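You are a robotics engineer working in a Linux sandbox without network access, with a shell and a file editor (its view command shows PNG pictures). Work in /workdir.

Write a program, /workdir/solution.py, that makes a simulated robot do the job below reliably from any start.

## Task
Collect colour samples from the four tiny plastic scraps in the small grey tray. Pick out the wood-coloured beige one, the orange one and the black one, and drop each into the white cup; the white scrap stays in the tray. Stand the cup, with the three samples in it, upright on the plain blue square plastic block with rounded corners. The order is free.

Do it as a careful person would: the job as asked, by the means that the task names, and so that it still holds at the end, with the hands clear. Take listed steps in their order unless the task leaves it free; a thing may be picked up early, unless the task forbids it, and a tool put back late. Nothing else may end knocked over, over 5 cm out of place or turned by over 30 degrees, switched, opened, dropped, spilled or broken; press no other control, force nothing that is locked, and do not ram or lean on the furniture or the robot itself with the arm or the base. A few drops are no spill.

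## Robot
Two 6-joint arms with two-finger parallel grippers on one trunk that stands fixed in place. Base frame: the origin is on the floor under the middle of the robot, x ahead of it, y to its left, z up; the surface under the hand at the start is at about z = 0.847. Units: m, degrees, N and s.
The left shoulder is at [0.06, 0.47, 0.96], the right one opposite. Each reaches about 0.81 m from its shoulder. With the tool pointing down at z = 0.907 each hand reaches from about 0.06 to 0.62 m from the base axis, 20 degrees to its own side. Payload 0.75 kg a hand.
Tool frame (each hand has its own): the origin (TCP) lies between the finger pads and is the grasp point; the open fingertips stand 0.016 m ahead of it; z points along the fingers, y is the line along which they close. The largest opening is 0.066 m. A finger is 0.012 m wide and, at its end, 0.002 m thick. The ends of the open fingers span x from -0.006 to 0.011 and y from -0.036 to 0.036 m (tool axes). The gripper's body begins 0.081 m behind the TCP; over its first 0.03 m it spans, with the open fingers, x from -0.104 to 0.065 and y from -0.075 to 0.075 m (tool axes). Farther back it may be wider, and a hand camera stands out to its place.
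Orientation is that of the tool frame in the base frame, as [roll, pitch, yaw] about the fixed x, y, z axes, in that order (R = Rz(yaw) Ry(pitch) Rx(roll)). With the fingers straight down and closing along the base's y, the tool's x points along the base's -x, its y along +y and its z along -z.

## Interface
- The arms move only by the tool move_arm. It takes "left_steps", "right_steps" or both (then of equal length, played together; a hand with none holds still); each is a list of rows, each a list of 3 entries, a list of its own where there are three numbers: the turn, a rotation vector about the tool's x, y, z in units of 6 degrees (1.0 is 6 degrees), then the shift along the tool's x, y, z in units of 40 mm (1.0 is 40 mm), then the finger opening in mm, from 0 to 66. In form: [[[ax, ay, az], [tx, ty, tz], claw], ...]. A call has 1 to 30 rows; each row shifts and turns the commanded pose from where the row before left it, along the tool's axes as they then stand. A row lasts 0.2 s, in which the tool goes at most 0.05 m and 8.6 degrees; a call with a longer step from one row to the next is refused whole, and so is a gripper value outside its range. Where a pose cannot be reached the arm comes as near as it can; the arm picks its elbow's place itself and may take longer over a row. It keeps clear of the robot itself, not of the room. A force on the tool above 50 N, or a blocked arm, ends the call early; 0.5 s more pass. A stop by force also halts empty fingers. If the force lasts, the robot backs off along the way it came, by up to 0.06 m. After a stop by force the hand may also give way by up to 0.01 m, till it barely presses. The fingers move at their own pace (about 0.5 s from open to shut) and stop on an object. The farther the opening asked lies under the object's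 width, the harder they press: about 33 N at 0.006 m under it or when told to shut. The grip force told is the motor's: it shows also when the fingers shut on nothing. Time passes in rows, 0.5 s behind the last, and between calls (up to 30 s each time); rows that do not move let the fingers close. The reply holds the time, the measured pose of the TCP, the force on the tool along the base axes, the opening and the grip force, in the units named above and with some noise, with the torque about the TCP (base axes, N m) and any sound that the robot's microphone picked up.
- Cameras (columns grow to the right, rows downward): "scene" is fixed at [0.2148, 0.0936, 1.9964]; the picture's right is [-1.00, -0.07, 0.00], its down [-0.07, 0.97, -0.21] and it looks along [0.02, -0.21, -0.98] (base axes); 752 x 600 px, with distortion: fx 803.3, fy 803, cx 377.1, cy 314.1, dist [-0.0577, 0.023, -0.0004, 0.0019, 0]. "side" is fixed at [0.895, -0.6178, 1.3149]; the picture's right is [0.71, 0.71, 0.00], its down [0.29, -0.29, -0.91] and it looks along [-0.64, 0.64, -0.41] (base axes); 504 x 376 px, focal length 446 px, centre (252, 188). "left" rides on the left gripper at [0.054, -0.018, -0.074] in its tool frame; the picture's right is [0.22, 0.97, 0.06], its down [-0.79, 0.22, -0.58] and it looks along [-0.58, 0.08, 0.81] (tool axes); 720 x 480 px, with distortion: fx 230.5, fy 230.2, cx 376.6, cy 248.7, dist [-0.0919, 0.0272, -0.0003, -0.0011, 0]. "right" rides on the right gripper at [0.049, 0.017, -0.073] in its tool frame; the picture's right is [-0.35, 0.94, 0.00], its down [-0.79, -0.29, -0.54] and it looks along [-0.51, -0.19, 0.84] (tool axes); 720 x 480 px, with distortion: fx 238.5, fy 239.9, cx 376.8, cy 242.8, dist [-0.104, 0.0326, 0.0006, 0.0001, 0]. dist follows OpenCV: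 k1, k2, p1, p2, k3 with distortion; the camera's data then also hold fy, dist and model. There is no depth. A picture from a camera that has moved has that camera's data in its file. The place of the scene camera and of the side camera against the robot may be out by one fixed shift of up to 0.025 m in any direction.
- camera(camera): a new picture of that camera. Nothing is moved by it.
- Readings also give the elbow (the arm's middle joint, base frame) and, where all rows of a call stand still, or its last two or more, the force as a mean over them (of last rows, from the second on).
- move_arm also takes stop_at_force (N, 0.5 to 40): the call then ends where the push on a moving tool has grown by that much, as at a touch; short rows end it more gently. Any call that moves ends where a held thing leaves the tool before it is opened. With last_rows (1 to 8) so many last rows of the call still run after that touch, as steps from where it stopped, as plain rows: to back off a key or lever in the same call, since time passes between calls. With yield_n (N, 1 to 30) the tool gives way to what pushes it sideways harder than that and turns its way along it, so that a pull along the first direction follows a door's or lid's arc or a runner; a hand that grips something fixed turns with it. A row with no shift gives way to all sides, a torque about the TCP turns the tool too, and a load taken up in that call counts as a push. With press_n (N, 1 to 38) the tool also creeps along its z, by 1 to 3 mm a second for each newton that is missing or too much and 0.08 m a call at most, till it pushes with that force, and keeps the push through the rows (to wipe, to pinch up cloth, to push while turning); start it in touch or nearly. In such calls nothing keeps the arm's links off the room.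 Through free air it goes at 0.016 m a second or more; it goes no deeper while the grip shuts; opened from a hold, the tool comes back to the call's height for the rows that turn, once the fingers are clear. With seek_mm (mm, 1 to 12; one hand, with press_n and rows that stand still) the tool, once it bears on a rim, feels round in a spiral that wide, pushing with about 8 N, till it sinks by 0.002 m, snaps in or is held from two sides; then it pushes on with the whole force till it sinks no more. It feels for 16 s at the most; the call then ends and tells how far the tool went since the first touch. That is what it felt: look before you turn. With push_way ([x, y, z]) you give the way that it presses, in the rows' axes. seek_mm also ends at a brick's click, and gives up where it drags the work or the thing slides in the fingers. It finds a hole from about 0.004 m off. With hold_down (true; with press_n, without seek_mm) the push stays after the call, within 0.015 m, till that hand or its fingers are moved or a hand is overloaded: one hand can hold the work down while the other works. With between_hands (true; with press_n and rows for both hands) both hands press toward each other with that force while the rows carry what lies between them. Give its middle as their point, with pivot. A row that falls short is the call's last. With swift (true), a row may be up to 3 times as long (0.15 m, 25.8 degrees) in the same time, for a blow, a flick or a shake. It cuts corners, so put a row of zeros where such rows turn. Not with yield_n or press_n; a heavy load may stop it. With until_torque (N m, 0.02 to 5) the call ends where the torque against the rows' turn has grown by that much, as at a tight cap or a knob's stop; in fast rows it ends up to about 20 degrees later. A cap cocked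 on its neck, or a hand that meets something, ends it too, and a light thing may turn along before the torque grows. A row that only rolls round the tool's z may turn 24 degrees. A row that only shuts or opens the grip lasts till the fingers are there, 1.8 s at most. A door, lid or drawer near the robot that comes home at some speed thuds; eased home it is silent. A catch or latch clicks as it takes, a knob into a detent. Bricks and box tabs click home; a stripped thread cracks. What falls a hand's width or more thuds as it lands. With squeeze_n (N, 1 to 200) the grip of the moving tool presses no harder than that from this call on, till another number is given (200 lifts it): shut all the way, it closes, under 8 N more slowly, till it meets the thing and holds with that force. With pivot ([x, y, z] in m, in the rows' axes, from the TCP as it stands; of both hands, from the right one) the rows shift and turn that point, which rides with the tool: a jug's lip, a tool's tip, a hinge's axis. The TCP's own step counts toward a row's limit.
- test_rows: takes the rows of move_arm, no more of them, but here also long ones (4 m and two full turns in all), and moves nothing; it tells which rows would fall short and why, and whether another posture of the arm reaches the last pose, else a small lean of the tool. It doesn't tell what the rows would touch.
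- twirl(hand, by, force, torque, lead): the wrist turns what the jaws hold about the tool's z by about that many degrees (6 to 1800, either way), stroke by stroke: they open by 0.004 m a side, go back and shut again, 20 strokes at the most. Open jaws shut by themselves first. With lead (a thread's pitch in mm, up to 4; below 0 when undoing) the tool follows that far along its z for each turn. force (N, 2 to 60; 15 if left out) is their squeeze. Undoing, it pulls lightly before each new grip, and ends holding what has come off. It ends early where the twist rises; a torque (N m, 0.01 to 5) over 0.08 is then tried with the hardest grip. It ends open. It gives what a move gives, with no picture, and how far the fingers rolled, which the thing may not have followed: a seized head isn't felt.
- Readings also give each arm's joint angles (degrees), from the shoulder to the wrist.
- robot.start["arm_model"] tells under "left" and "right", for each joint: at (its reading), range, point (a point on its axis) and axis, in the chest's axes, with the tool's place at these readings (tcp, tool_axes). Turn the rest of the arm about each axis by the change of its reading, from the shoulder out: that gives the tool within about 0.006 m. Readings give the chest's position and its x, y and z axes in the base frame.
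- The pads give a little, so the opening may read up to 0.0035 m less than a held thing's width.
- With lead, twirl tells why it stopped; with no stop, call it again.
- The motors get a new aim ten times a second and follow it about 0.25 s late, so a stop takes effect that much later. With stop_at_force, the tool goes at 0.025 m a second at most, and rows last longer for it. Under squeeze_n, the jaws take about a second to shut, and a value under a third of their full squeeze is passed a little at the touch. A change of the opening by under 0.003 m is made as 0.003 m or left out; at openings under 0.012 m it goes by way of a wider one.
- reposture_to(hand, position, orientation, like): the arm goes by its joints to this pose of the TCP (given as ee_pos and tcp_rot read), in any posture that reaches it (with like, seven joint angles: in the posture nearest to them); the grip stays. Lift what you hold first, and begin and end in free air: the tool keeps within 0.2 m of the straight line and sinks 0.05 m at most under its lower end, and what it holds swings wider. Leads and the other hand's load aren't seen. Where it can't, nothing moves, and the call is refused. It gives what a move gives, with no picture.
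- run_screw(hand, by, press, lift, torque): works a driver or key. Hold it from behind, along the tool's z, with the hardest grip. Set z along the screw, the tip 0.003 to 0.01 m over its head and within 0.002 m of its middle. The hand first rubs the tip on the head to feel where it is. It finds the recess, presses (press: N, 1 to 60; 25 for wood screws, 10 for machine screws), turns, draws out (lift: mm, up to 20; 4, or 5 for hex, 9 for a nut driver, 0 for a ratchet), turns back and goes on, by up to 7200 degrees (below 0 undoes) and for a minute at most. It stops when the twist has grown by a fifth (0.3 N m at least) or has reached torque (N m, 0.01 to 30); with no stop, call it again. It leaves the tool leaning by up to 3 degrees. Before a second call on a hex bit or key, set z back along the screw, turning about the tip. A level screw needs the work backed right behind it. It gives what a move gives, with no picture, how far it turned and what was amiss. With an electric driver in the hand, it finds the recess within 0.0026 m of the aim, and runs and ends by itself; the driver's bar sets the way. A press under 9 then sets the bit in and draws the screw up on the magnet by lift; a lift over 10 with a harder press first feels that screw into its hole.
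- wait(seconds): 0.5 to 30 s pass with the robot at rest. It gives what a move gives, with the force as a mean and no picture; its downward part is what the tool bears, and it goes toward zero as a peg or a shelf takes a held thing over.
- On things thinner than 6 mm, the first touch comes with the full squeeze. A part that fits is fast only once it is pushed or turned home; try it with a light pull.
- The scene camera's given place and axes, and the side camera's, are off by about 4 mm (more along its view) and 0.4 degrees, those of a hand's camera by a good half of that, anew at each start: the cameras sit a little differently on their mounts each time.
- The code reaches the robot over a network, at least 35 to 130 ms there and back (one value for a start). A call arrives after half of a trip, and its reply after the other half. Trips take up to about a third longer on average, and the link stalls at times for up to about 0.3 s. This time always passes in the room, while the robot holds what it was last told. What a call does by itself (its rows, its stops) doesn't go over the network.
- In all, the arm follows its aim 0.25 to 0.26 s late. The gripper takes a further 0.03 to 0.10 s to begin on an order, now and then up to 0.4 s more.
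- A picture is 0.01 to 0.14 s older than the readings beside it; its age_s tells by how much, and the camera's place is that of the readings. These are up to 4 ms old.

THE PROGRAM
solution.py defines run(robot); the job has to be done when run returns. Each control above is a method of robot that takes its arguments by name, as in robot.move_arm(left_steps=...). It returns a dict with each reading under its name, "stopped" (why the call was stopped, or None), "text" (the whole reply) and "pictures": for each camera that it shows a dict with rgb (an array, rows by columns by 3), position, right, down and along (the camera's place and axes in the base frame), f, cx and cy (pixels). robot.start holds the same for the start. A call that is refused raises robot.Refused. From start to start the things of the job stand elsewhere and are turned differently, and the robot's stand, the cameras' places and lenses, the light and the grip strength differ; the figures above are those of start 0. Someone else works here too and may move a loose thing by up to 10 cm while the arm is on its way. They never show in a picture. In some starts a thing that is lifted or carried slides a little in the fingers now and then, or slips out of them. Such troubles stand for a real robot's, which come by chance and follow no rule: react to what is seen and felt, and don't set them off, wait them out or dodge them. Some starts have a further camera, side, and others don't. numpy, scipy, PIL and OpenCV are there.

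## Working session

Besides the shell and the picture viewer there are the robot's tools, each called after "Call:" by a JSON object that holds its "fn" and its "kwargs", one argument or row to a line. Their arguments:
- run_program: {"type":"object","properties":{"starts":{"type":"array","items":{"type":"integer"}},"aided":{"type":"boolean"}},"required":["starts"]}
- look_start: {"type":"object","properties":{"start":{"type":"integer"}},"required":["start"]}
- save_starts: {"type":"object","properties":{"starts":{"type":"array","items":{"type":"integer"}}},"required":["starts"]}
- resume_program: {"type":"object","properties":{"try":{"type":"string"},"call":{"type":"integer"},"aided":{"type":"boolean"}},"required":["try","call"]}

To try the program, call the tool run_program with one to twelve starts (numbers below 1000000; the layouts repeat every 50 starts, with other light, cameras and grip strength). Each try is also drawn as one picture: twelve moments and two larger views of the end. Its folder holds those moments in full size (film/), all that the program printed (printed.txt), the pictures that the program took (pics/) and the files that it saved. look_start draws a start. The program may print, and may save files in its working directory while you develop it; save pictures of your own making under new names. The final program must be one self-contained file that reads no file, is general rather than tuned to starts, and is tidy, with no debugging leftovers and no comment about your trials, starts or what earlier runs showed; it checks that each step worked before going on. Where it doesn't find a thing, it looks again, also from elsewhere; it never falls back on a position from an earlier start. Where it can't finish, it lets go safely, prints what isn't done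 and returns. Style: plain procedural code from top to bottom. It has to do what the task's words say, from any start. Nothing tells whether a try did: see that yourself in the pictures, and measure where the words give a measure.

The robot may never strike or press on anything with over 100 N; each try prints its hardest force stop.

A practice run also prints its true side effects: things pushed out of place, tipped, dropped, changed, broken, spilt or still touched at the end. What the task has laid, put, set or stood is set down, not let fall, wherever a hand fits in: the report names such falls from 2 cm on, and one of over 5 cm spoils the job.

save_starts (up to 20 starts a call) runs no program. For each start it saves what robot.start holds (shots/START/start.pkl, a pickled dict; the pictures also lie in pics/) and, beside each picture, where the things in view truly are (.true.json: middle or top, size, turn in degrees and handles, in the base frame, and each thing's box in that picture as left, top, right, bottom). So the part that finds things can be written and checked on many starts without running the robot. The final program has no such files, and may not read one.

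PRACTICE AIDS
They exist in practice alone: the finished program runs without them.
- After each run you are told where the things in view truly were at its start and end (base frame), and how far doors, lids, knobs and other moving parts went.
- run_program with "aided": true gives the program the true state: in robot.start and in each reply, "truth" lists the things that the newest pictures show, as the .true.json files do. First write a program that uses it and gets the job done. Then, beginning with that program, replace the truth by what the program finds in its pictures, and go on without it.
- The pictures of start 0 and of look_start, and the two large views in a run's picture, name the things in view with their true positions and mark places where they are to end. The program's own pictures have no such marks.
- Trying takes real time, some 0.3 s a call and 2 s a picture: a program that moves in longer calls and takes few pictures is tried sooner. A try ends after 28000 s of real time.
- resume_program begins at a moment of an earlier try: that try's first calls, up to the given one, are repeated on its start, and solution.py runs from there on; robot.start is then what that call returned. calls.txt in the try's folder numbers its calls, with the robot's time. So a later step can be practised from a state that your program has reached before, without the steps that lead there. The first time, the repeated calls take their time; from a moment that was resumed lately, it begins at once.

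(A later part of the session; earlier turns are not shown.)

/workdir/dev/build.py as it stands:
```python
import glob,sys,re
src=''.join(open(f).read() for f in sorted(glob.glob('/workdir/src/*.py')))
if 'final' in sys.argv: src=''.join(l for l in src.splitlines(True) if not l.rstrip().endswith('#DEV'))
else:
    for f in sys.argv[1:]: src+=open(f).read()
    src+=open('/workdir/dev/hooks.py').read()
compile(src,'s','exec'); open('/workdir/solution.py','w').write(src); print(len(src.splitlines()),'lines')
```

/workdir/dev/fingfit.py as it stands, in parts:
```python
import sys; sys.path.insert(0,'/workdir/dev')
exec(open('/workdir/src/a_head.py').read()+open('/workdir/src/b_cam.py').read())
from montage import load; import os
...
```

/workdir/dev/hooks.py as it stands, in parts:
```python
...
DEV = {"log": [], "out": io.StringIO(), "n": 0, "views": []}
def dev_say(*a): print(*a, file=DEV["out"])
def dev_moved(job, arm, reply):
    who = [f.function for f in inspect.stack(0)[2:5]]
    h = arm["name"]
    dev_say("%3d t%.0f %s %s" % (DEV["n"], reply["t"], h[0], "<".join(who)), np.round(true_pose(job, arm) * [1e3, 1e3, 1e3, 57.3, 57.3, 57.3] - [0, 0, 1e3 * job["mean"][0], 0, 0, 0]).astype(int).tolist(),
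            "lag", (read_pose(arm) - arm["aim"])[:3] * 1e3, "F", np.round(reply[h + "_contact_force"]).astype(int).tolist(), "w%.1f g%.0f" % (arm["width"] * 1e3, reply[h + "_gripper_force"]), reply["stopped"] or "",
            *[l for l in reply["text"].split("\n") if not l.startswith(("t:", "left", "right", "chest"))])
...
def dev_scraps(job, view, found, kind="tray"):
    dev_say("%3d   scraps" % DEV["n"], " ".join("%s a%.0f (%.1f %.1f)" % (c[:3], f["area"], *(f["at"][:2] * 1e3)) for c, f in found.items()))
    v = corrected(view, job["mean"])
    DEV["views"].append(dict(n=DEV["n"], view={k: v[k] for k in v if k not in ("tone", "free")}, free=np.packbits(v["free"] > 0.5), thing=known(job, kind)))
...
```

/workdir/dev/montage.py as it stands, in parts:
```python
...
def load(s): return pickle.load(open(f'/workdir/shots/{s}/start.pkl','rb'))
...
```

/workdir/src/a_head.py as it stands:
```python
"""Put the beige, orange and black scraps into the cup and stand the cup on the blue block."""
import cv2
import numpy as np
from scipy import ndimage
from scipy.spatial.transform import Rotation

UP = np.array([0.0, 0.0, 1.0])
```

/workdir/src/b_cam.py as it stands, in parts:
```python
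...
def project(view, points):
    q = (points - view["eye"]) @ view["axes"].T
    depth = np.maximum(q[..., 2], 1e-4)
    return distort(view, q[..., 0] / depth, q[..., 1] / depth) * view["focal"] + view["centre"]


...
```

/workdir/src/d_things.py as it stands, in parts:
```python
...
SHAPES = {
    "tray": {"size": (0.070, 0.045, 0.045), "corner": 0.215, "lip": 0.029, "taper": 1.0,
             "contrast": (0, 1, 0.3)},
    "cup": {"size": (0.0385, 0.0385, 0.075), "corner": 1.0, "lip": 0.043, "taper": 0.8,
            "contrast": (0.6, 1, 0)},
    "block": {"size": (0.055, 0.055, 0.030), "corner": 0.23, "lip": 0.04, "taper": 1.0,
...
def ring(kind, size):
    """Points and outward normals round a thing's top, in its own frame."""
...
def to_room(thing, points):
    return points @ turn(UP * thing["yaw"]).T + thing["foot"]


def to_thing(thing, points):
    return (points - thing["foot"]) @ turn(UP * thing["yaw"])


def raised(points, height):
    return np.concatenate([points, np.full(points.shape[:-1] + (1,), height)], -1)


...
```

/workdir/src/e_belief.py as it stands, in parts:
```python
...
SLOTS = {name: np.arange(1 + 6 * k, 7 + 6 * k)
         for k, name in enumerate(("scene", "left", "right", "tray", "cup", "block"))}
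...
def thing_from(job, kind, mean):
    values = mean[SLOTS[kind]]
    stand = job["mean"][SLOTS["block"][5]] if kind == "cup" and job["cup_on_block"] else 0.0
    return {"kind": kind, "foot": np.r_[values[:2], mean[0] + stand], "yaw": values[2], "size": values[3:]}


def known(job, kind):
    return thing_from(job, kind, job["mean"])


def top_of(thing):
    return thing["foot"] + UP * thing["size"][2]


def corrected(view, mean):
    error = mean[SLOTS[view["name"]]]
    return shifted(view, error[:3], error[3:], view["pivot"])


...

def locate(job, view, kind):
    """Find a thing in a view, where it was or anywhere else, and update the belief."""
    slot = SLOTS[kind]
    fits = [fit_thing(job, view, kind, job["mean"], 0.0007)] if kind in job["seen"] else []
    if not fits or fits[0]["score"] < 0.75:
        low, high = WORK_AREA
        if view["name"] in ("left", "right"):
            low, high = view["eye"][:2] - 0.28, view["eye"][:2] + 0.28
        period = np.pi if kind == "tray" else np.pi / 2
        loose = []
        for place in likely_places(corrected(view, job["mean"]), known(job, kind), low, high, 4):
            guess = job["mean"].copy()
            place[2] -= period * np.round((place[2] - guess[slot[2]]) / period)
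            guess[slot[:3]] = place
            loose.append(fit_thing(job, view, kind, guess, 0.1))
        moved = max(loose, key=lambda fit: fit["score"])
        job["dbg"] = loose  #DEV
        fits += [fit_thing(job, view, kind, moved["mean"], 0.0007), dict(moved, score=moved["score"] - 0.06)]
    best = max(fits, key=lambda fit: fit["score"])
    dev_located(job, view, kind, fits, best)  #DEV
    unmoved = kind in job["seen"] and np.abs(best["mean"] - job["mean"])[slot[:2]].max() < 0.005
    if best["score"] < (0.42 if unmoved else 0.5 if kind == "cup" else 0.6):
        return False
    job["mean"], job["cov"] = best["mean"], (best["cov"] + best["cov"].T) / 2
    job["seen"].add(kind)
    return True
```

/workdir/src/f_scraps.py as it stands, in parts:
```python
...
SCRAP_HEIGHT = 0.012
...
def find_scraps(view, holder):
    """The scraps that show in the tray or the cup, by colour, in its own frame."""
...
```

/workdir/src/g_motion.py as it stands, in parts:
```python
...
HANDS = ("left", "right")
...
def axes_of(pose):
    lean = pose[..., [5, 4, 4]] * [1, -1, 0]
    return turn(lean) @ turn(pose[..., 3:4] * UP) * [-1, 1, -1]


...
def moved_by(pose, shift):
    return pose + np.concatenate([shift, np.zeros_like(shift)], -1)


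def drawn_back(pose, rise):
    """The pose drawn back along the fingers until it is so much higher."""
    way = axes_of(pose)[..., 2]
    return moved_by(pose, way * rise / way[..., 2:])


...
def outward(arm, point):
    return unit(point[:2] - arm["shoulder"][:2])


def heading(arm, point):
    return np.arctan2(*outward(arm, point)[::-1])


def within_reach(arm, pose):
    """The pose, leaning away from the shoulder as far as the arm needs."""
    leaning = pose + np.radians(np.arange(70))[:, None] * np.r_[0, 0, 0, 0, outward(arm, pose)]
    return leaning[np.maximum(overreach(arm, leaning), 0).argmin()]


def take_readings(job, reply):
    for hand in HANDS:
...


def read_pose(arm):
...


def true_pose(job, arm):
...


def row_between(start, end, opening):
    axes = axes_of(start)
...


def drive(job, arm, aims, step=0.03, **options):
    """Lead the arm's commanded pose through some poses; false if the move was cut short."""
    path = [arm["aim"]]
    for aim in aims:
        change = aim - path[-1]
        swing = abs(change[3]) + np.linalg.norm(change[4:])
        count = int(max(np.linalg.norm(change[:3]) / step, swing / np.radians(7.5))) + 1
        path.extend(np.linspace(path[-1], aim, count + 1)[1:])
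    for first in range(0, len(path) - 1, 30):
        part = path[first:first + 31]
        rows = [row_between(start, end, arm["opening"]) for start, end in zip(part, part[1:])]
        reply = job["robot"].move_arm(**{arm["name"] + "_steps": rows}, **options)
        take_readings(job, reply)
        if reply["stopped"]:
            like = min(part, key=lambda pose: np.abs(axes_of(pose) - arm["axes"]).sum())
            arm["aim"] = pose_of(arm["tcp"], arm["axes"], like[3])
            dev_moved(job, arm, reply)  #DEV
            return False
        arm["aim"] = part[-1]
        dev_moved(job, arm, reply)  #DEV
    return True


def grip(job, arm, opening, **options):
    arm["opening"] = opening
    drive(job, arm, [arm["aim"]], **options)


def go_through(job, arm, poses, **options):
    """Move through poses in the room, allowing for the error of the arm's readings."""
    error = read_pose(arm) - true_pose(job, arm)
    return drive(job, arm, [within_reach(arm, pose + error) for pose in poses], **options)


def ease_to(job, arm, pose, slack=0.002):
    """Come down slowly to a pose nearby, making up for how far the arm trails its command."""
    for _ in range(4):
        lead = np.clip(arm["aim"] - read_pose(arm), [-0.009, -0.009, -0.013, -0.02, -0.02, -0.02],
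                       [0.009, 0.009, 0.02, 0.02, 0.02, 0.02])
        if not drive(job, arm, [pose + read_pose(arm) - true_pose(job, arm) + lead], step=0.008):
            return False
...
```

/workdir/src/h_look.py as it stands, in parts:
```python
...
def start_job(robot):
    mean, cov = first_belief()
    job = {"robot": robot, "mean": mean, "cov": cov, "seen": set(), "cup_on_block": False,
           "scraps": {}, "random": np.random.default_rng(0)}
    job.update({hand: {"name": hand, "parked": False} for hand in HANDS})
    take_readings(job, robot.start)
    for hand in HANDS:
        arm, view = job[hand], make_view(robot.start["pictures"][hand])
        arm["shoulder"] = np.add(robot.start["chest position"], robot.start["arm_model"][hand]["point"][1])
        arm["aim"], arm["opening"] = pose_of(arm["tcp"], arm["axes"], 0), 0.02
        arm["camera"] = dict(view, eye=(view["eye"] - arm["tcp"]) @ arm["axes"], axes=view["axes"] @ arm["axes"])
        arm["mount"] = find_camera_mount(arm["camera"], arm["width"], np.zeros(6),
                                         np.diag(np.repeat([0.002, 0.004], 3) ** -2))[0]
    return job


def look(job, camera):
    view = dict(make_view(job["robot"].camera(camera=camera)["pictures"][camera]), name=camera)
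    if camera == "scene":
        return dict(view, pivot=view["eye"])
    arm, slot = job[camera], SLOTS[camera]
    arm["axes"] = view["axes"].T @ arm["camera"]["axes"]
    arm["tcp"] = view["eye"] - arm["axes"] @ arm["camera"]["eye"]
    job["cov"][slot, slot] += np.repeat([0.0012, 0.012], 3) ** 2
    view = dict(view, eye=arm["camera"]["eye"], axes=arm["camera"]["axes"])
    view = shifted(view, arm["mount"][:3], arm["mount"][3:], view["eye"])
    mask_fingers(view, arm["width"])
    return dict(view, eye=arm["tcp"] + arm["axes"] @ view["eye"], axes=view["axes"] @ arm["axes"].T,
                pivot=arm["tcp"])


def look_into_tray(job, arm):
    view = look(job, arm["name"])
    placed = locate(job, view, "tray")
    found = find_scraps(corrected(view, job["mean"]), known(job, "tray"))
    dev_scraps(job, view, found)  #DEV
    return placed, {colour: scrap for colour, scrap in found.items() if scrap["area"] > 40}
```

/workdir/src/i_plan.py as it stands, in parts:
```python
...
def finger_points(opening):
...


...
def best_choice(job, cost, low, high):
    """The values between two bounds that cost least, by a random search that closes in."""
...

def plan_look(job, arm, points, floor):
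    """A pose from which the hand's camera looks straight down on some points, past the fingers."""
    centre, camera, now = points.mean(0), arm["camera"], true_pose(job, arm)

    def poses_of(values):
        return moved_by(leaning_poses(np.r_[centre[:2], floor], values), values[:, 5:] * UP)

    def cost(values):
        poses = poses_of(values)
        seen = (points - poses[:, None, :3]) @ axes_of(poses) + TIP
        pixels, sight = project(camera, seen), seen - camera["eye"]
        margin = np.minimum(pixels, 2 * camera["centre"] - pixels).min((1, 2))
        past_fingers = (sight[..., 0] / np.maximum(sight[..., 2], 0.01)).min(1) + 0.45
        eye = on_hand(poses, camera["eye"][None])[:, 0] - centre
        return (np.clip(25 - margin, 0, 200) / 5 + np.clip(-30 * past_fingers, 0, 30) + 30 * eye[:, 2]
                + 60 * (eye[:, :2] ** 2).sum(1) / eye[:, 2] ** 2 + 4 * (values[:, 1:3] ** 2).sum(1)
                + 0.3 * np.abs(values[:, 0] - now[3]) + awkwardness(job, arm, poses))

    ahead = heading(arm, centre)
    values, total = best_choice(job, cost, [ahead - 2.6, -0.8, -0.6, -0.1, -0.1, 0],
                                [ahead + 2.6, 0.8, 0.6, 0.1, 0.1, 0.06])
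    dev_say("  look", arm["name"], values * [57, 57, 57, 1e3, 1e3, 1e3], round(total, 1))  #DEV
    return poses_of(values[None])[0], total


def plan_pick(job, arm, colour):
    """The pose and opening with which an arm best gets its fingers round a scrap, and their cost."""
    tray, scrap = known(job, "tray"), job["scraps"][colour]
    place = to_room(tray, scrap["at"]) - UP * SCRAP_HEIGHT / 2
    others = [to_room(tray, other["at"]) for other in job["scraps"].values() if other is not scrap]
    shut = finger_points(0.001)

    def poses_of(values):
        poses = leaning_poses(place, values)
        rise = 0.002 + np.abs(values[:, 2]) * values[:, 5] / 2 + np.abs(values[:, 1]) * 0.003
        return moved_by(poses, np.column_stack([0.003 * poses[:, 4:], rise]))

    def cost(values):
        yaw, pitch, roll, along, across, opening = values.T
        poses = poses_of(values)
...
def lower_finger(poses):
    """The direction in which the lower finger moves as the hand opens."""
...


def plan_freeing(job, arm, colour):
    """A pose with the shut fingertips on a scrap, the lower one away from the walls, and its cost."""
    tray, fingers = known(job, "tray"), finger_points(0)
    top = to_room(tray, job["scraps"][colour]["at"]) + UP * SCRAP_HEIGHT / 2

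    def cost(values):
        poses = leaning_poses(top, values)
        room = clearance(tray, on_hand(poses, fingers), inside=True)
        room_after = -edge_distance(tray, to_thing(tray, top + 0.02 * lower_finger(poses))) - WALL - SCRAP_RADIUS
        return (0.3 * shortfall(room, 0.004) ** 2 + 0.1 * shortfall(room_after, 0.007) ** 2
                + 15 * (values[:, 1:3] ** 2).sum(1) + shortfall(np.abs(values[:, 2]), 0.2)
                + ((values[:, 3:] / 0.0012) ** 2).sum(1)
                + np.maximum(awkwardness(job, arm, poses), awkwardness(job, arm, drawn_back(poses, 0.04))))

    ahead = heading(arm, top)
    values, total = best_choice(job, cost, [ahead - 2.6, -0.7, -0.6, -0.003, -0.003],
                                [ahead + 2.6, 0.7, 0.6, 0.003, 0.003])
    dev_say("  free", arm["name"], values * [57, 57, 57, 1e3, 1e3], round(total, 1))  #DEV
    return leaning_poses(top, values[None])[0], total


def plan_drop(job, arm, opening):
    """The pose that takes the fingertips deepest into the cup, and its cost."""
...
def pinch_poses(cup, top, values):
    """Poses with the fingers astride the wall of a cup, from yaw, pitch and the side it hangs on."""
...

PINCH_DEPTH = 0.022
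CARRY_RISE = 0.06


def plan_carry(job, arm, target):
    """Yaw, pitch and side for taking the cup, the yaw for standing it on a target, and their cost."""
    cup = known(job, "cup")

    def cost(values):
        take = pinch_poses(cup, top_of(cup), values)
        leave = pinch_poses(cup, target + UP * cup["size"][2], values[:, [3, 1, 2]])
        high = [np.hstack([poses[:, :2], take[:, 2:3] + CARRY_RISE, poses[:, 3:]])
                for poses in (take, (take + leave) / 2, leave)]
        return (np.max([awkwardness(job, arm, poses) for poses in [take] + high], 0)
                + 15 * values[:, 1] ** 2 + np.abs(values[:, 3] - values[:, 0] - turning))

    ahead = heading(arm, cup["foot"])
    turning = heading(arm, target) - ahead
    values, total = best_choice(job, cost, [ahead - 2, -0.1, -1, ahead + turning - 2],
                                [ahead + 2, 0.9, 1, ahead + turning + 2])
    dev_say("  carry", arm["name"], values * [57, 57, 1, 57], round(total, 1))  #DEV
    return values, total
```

View /workdir/view/m.png

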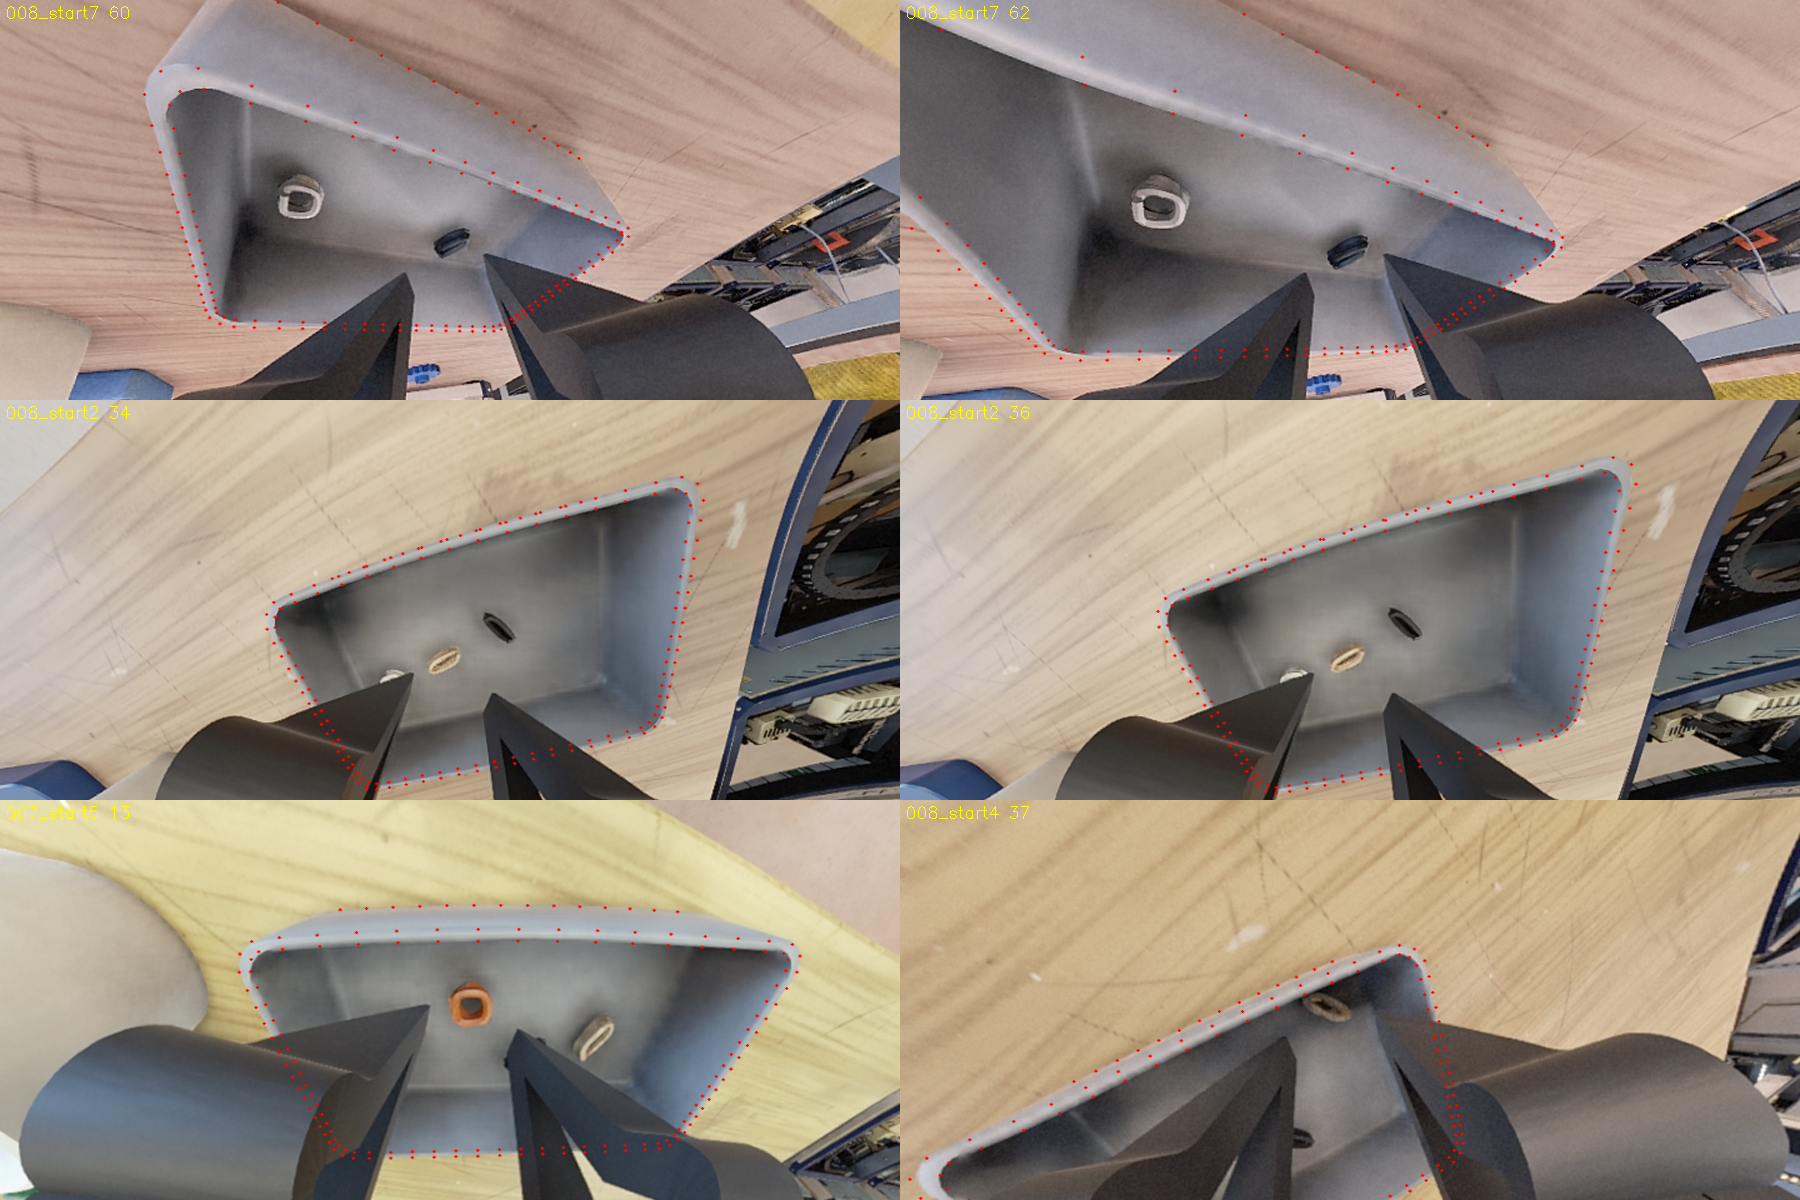

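```bash
cd /workdir && python3 - <<'EOF'
p='src/a_head.py'; s=open(p).read()
s+='''SAMPLES = ("beige", "black", "orange")


class Setback(Exception):
    """A step did not work out."""


def require(condition, trouble):
    if not condition:
        raise Setback(trouble)
'''
open(p,'w').write(s)

p='src/g_motion.py'; s=open(p).read()
s=s[:s.index('def drive')]+'''def drive(job, arm, aims, step=0.03, **options):
    """Lead the arm's commanded pose through some poses, and check that it still has its load."""
    path = [arm["aim"]]
    for aim in aims:
        change = aim - path[-1]
        swing = abs(change[3]) + np.linalg.norm(change[4:])
        count = int(max(np.linalg.norm(change[:3]) / step, swing / np.radians(7.5))) + 1
        path.extend(np.linspace(path[-1], aim, count + 1)[1:])
    for first in range(0, len(path) - 1, 30):
        part = path[first:first + 31]
        rows = [row_between(start, end, arm["opening"]) for start, end in zip(part, part[1:])]
        reply = job["robot"].move_arm(**{arm["name"] + "_steps": rows}, **options)
        take_readings(job, reply)
        arm["aim"] = part[-1]
        if reply["stopped"]:
            arm["aim"] = min(part, key=lambda pose: np.abs(axes_of(pose) - arm["axes"]).sum())
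            arm["aim"] = read_pose(arm)
        dev_moved(job, arm, reply)  #DEV
        if arm["load"] and arm["width"] < 0.0012:
            load, arm["load"] = arm["load"], None
            raise Setback(f"the {load} is not in the fingers")
        require(not reply["stopped"], f"the {arm['name']} arm was stopped: {reply['stopped']}")


def grip(job, arm, load, force):
    arm.update(opening=0, load=load)
    drive(job, arm, [arm["aim"]], squeeze_n=force)


def release(job, arm, opening):
    arm.update(opening=opening, load=None)
    drive(job, arm, [arm["aim"]])


def go_through(job, arm, poses):
    """Move through poses in the room, allowing for the error of the arm's readings."""
    error = read_pose(arm) - true_pose(job, arm)
    drive(job, arm, [within_reach(arm, pose + error) for pose in poses], 0.02 if arm["load"] else 0.03)


def ease_to(job, arm, pose, slack=0.002):
    """Come down slowly to a pose, making up for how far the arm trails; gives the miss."""
    for _ in range(4):
        lead = np.clip(arm["aim"] - read_pose(arm), [-0.009, -0.009, -0.013, -0.02, -0.02, -0.02],
                       [0.009, 0.009, 0.02, 0.02, 0.02, 0.02])
        drive(job, arm, [pose + read_pose(arm) - true_pose(job, arm) + lead], 0.008)
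        miss = true_pose(job, arm)[:3] - pose[:3]
        dev_say("   ease miss", miss * 1e3)  #DEV
        if miss[2] < slack and np.linalg.norm(miss[:2]) < slack + 0.001:
            break
    return miss


def at_height(pose, height):
    return np.r_[pose[:2], max(pose[2], height), pose[3:]]


def travel_height(job):
    return top_of(known(job, "cup"))[2] + 0.05


def travel(job, arm, pose):
    """Go up, across above everything on the bench, and down to a pose."""
    park(job, job["left" if arm is job["right"] else "right"])
    arm["parked"] = False
    height = travel_height(job)
    go_through(job, arm, [at_height(true_pose(job, arm), height), at_height(pose, height), pose])


def park(job, arm):
    """Fold an arm in front of the trunk, clear of the bench and of the scene camera's view."""
    if not arm["parked"]:
        place = arm["shoulder"] + [0.02, -0.25 * np.sign(arm["shoulder"][1]), 0.11]
        go_through(job, arm, [at_height(true_pose(job, arm), travel_height(job)),
                              np.r_[place, heading(arm, place), 0, 0]])
        arm["parked"] = True
'''
open(p,'w').write(s)

p='src/h_look.py'; s=open(p).read()
s=s.replace('"cup_on_block": False,\n           ','').replace('{"name": hand, "parked": False}','{"name": hand, "parked": False, "load": None}')
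s=s[:s.index('def look_into_tray')]+'''def without(view, thing):
    """The view with what a thing hides marked."""
    flat = ring(thing["kind"], thing["size"] + 0.003)[0]
    hull = np.vstack([raised(flat, thing["size"][2]), raised(flat * SHAPES[thing["kind"]]["taper"], 0)])
    pixels = np.int32(np.clip(project(view, to_room(thing, hull)), -2000, 2000))
    return cv2.fillConvexPoly(view["free"].copy(), cv2.convexHull(pixels), 0)
'''
open(p,'w').write(s)

p='src/e_belief.py'; s=open(p).read()
s=s.replace('''    values = mean[SLOTS[kind]]
    stand = job["mean"][SLOTS["block"][5]] if kind == "cup" and job["cup_on_block"] else 0.0
    return {"kind": kind, "foot": np.r_[values[:2], mean[0] + stand], "yaw": values[2], "size": values[3:]}
''','''    values, block = mean[SLOTS[kind]], job["mean"][SLOTS["block"]]
    on_block = kind == "cup" and "block" in job["seen"] and np.linalg.norm(values[:2] - block[:2]) < block[3] + 0.01
    return {"kind": kind, "foot": np.r_[values[:2], mean[0] + on_block * block[5]], "yaw": values[2],
            "size": values[3:]}
''')
open(p,'w').write(s)

p='src/i_plan.py'; s=open(p).read()
s=s.replace('''PINCH_DEPTH = 0.022
CARRY_RISE = 0.06


''','').replace('BODY = ','PINCH_DEPTH = 0.022     # of the fingertips below the rim of the cup\nBODY = ')
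s=s.replace('''[np.hstack([poses[:, :2], take[:, 2:3] + CARRY_RISE, poses[:, 3:]])
                for poses''','''[moved_by(poses, (travel_height(job) - poses[:, 2:3]) * UP)
                for poses''')
s=s.replace('def plan_look(job, arm, points, floor):','def plan_look(job, arm, points):').replace('np.r_[centre[:2], floor]','np.r_[centre[:2], travel_height(job) - 0.01]')
s=s.replace('''def plan_carry(job, arm, target):
    """Yaw, pitch and side for taking the cup, the yaw for standing it on a target, and their cost."""''','''def plan_carry(job, arm, target, pinch=None):
    """Yaw, pitch and side of the pinch, the yaw for standing the cup on a target, and their cost."""''')
s=s.replace('''    values, total = best_choice(job, cost, [ahead - 2, -0.1, -1, ahead + turning - 2],
                                [ahead + 2, 0.9, 1, ahead + turning + 2])
''','''    low, high = ([ahead - 2, -0.1, -1], [ahead + 2, 0.9, 1]) if pinch is None else (pinch, pinch)
    values, total = best_choice(job, cost, [*low, ahead + turning - 2], [*high, ahead + turning + 2])
''')
s=s.replace('''    tray, scrap = known(job, "tray"), job["scraps"][colour]
    place = to_room(tray, scrap["at"]) - UP * SCRAP_HEIGHT / 2
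    others = [to_room(tray, other["at"]) for other in job["scraps"].values() if other is not scrap]
    shut = finger_points(0.001)
''','''    tray, place, shut = known(job, "tray"), scrap - UP * SCRAP_HEIGHT / 2, finger_points(0.001)
''').replace('def plan_pick(job, arm, colour):','def plan_pick(job, arm, scrap, others):')
s=s.replace('''def plan_freeing(job, arm, colour):''','def plan_freeing(job, arm, scrap):').replace('''    tray, fingers = known(job, "tray"), finger_points(0)
    top = to_room(tray, job["scraps"][colour]["at"]) + UP * SCRAP_HEIGHT / 2
''','''    tray, top, fingers = known(job, "tray"), scrap + UP * SCRAP_HEIGHT / 2, finger_points(0)
''')
open(p,'w').write(s)
EOF
cat > src/j_find.py <<'EOF'


# ---------------------------------------------------------------- finding things

def nearest_arm(job, point):
    return min((job[hand] for hand in HANDS), key=lambda arm: np.linalg.norm(point - arm["shoulder"]))


def best_arm(job, cost):
    return min((job[hand] for hand in HANDS), key=lambda arm: cost(arm) + 1.5 * arm["parked"])


def look_towards(job, arm, point, short, height):
    """A picture with the hand some way short of a point on the bench."""
    distance = min(np.linalg.norm(point[:2] - arm["shoulder"][:2]) - short, 0.62)
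    place = arm["shoulder"][:2] + distance * outward(arm, point)
    travel(job, arm, np.r_[place, job["mean"][0] + height, heading(arm, point), 0, 0])
    return look(job, arm["name"])


def search(job, kind):
    """Look for a thing with the scene camera, and with the hands' cameras from several places."""
    loaded = [job[hand] for hand in HANDS if job[hand]["load"]]
    if not loaded:
        for hand in HANDS:
            park(job, job[hand])
    last = known(job, kind)["foot"]
    for y in sorted(np.linspace(-0.42, 0.26, 5), key=lambda y: abs(y - last[1])):
        if locate(job, look(job, "scene"), kind):
            return
        spot = np.array([0.4, y, last[2]])
        if locate(job, look_towards(job, loaded[0] if loaded else nearest_arm(job, spot), spot, 0.04, 0.19), kind):
            return
    raise Setback(f"the {kind} is not to be seen")


def close_in(job, kind, choose):
    """Go to the arm and pose that suit a thing and look at it; again if it has been moved."""
    for _ in range(4):
        before = known(job, kind)
        arm, pose = choose(before)
        travel(job, arm, pose)
        view = look(job, arm["name"])
        if not locate(job, view, kind):
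            search(job, kind)
        elif np.linalg.norm(known(job, kind)["foot"] - before["foot"]) < 0.015:
            return view
    raise Setback(f"the {kind} does not show from close by")


def scraps_in(job, kind):
    """Look down into the tray or the cup; gives the places of the scraps in it by colour."""
    def choose(thing):
        rim = to_room(thing, raised(ring(kind, thing["size"])[0][::2], thing["size"][2]))
        plans = {hand: plan_look(job, job[hand], rim) for hand in HANDS}
        arm = best_arm(job, lambda arm: plans[arm["name"]][1] / 4)
        return arm, plans[arm["name"]][0]

    view = close_in(job, kind, choose)
    found = find_scraps(corrected(view, job["mean"]), known(job, kind))
    dev_scraps(job, view, found, kind)  #DEV
    return {colour: to_room(known(job, kind), scrap["at"]) for colour, scrap in found.items() if scrap["area"] > 30}


def survey(job):
    for hand in HANDS:
        park(job, job[hand])
    view = look(job, "scene")
    for kind in ("block", "cup", "tray"):
        if not locate(job, view, kind):
            search(job, kind)
    foot = known(job, "tray")["foot"]
    locate(job, look_towards(job, nearest_arm(job, foot), foot, 0.07, 0.13), "tray")
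EOF
cat > src/k_run.py <<'EOF'


# ---------------------------------------------------------------- collecting a sample

def reach_into_tray(job, arm, pose):
    """Bring the fingertips down to a pose in the tray, steering by the tray's rim."""
    tray = known(job, "tray")
    spot, start = to_thing(tray, pose[:3]), top_of(tray)[2] + 0.03 - pose[2]
    travel(job, arm, drawn_back(pose, start))
    for rise in (start - 0.022, 0.018, 0):
        found = locate(job, look(job, arm["name"]), "tray")
        shift = to_room(known(job, "tray"), spot) - pose[:3]
        require(found or rise < 0.02, "the tray does not show under the hand")
        require(np.linalg.norm(shift) < 0.02 and abs(known(job, "tray")["yaw"] - tray["yaw"]) < 0.1,
                "the tray has moved")
        miss = ease_to(job, arm, drawn_back(moved_by(pose, shift), rise), 0.002 + rise / 6)
    require(np.linalg.norm(miss) < 0.006, "the fingers did not get down into the tray")


def free_scrap(job, scrap):
    """Draw a scrap out of a corner: one finger drags it while the other holds the tray back."""
    plans = {hand: plan_freeing(job, job[hand], scrap) for hand in HANDS}
    arm = best_arm(job, lambda arm: plans[arm["name"]][1])
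    pose, arm["opening"] = plans[arm["name"]][0], 0
    reach_into_tray(job, arm, pose)
    way = lower_finger(pose)
    for spread in (0, 0.007, 0.007, 0.007, 0.007):
        arm["opening"] += spread
        above = true_pose(job, arm)[2] + way[2] * arm["opening"] / 2 - pose[2]
        shift = np.r_[way[:2] * spread / 2, -np.clip(above + 0.001, -0.001, 0.003)]
        drive(job, arm, [moved_by(arm["aim"], shift)])


def take_from_tray(job, colour, tries):
    """Grip a scrap in the tray; gives the arm that has it, or None if it is not there."""
    for last in (False, True):
        scraps = scraps_in(job, "tray")
        if colour not in scraps:
            return None
        scrap = scraps.pop(colour)
        plans = {hand: plan_pick(job, job[hand], scrap, scraps.values()) for hand in HANDS}
        arm = best_arm(job, lambda arm: plans[arm["name"]][2] + 0.4 * plan_drop(job, arm, 0.024)[1])
        pose, opening, cost = plans[arm["name"]]
        if last or cost < 25 / (1 + 2 * tries):
            break
        free_scrap(job, scrap)
    arm["opening"] = opening
    reach_into_tray(job, arm, pose)
    grip(job, arm, "scrap", 12)
    pose = true_pose(job, arm)
    go_through(job, arm, [moved_by(pose, UP * 0.03), moved_by(drawn_back(pose, 0.045), UP * 0.03)])
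    return arm


def drop_in_cup(job, arm):
    opening = arm["width"] + 0.009
    plan = {}

    def choose(cup):
        plan["pose"], cost = plan_drop(job, arm, opening)
        plan["top"] = top_of(cup)
        require(cost < 40, "the cup is out of reach")
        return arm, at_height(plan["pose"], plan["top"][2] + 0.04)

    close_in(job, "cup", choose)
    top = top_of(known(job, "cup"))
    ease_to(job, arm, at_height(moved_by(plan["pose"], top - plan["top"]), top[2] + 0.014), 0.012)
    require(locate(job, look(job, arm["name"]), "cup"), "the cup does not show under the hand")
    require(np.linalg.norm(top_of(known(job, "cup")) - top) < 0.006, "the cup has moved")
    miss = ease_to(job, arm, moved_by(plan["pose"], top_of(known(job, "cup")) - plan["top"]), 0.006)
    require(np.linalg.norm(miss[:2]) < 0.012, "the fingers did not get into the cup")
    release(job, arm, opening)


def collect(job, colour, tries):
    arm = take_from_tray(job, colour, tries)
    if arm:
        drop_in_cup(job, arm)
    found = scraps_in(job, "cup")
    if not arm:
        for hand in HANDS:
            park(job, job[hand])
        look(job, "scene")


# ---------------------------------------------------------------- standing the cup on the block

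def take_cup(job, target):
    """Pinch the cup's wall so that it can be stood on a target; gives the arm."""
    plan = {}

    def choose(cup):
        plans = {hand: plan_carry(job, job[hand], target) for hand in HANDS}
        plan["arm"] = best_arm(job, lambda arm: plans[arm["name"]][1])
        plan["arm"].update(opening=0.024, pinch=plans[plan["arm"]["name"]][0][:3])
        return plan["arm"], pinch_pose(plan["arm"], 0.06)

    def pinch_pose(arm, rise):
        cup = known(job, "cup")
        return pinch_poses(cup, top_of(cup) + UP * rise, arm["pinch"][None])[0]

    close_in(job, "cup", choose)
    arm, top = plan["arm"], top_of(known(job, "cup"))
    ease_to(job, arm, pinch_pose(arm, 0.034), 0.005)
    require(locate(job, look(job, arm["name"]), "cup"), "the cup does not show under the hand")
    require(np.linalg.norm(top_of(known(job, "cup")) - top) < 0.006, "the cup has moved")
    miss = ease_to(job, arm, pinch_pose(arm, 0), 0.003)
    require(np.linalg.norm(miss) < 0.009, "the fingers did not get astride the cup's wall")
    grip(job, arm, "cup", 15)
    pose = true_pose(job, arm)
    arm["hang"] = (known(job, "cup")["foot"] - np.r_[pinch_pose(arm, 0)[:2], pose[2]]) @ axes_of(pose)
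    return arm


def pose_over(job, arm, target):
    """The pose in which the cup in a hand stands on a target."""
    values, cost = plan_carry(job, arm, target, arm["pinch"])
    require(cost < 40, "the block is out of reach")
    pose = pinch_poses(known(job, "cup"), target, values[None, [3, 1, 2]])[0]
    return np.r_[target - axes_of(pose) @ arm["hang"], pose[3:]]


def set_down(job, arm, pose, target):
    pose = np.r_[target - axes_of(pose) @ arm["hang"], pose[3:]]
    ease_to(job, arm, moved_by(pose, UP * 0.012), 0.005)
    ease_to(job, arm, moved_by(pose, UP * -0.002), 0.002)
    release(job, arm, 0.02)


def stand_cup(job, tries):
    foot = known(job, "block")["foot"]
    arm = best_arm(job, lambda arm: plan_carry(job, arm, foot)[1])
    if not locate(job, look_towards(job, arm, foot, 0.03, 0.13), "block"):
        search(job, "block")
    arm = take_cup(job, top_of(known(job, "block")))
    plan = {}

    def choose(block):
        plan["pose"] = pose_over(job, arm, top_of(block))
        return arm, at_height(plan["pose"], travel_height(job))

    close_in(job, "block", choose)
    set_down(job, arm, plan["pose"], top_of(known(job, "block")))
    slot = SLOTS["cup"][:2]
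    job["mean"][slot] = known(job, "block")["foot"][:2]
    job["cov"][slot, slot] += 0.006 ** 2
    scraps_in(job, "cup")
    locate(job, look(job, arm["name"]), "block")


def attempt(count, step, *arguments):
    for tries in range(count):
        try:
            step(*arguments, tries)
            return True
        except Setback as trouble:
            print("Setback:", trouble)
            dev_say("SETBACK", trouble)  #DEV
            for hand in HANDS: arguments[0][hand]["parked"] or look(arguments[0], hand)  #DEV
            look(arguments[0], "scene")  #DEV
    return False


def run(robot):
    job = start_job(robot)
    survey(job)
    for colour in SAMPLES:
        attempt(5, collect, job, colour)
    attempt(3, stand_cup, job)
    for hand in HANDS:
        park(job, job[hand])
    look(job, "scene")
EOF
python3 - <<'EOF'
p='/workdir/src/h_look.py'; s=open(p).read()
s=s[:s.index('\n\ndef without')]
s=s.replace('''    if camera == "scene":
        return dict(view, pivot=view["eye"])
''','''    view["cup"] = known(job, "cup") if "cup" in job["seen"] else None
    for hand in HANDS:
        if job[hand]["load"] == "cup":
            pose = true_pose(job, job[hand])
            view["cup"]["foot"] = pose[:3] + axes_of(pose) @ job[hand]["hang"]
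    if camera == "scene":
        return dict(view, pivot=view["eye"])
''')
open(p,'w').write(s)
p='/workdir/src/e_belief.py'; s=open(p).read()
s=s.replace('''def locate(job, view, kind):
    """Find a thing in a view, where it was or anywhere else, and update the belief."""
    slot = SLOTS[kind]
''','''def free_beside(view, thing):
    """The part of a view that is still free with a thing in it."""
    flat = ring(thing["kind"], thing["size"] + 0.003)[0]
    hull = np.vstack([raised(flat, thing["size"][2]), raised(flat * SHAPES[thing["kind"]]["taper"], 0)])
    pixels = np.int32(np.clip(project(view, to_room(thing, hull)), -2000, 2000))
    return cv2.fillConvexPoly(view["free"].copy(), cv2.convexHull(pixels), 0)


def locate(job, view, kind):
    """Find a thing in a view, where it was or anywhere else, and update the belief."""
    slot = SLOTS[kind]
    if kind == "block" and view["cup"]:
        view = dict(view, free=free_beside(corrected(view, job["mean"]), view["cup"]))
''')
open(p,'w').write(s)
EOF
python3 dev/build.py
cat > dev/sum.py <<'EOF'
"""summary of runs: outcome from logged truth, setbacks"""
import sys,glob,pickle,numpy as np,re
for d in sorted((f for a in sys.argv[1:] for f in glob.glob(f'/workdir/runs/{a}*')),key=lambda f:(f.split('_')[0],int(f.split('start')[1]))):
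    t=open(d+'/dev.txt').read(); L=t.split('\n')
    sc=lambda k:[float(x) for x in re.findall(r'(?:left|right) sees %s \S+ score (\S+)'%k,t)] or [9]
    print(d.split('/')[-1],'min tray %.2f cup %.2f block %.2f'%tuple(min(sc(k)) for k in ('tray','cup','block')),'free',t.count('free left'),'search',t.count('<search'),'grips',re.findall(r' grip<.* w(\S+) ',t))
    for i,l in enumerate(L):
        if l.startswith(('SETBACK','Traceback')): print('    ',L[i-1][:230]); print('    ',l[:150])
EOF
```

```text
1158 lines
```

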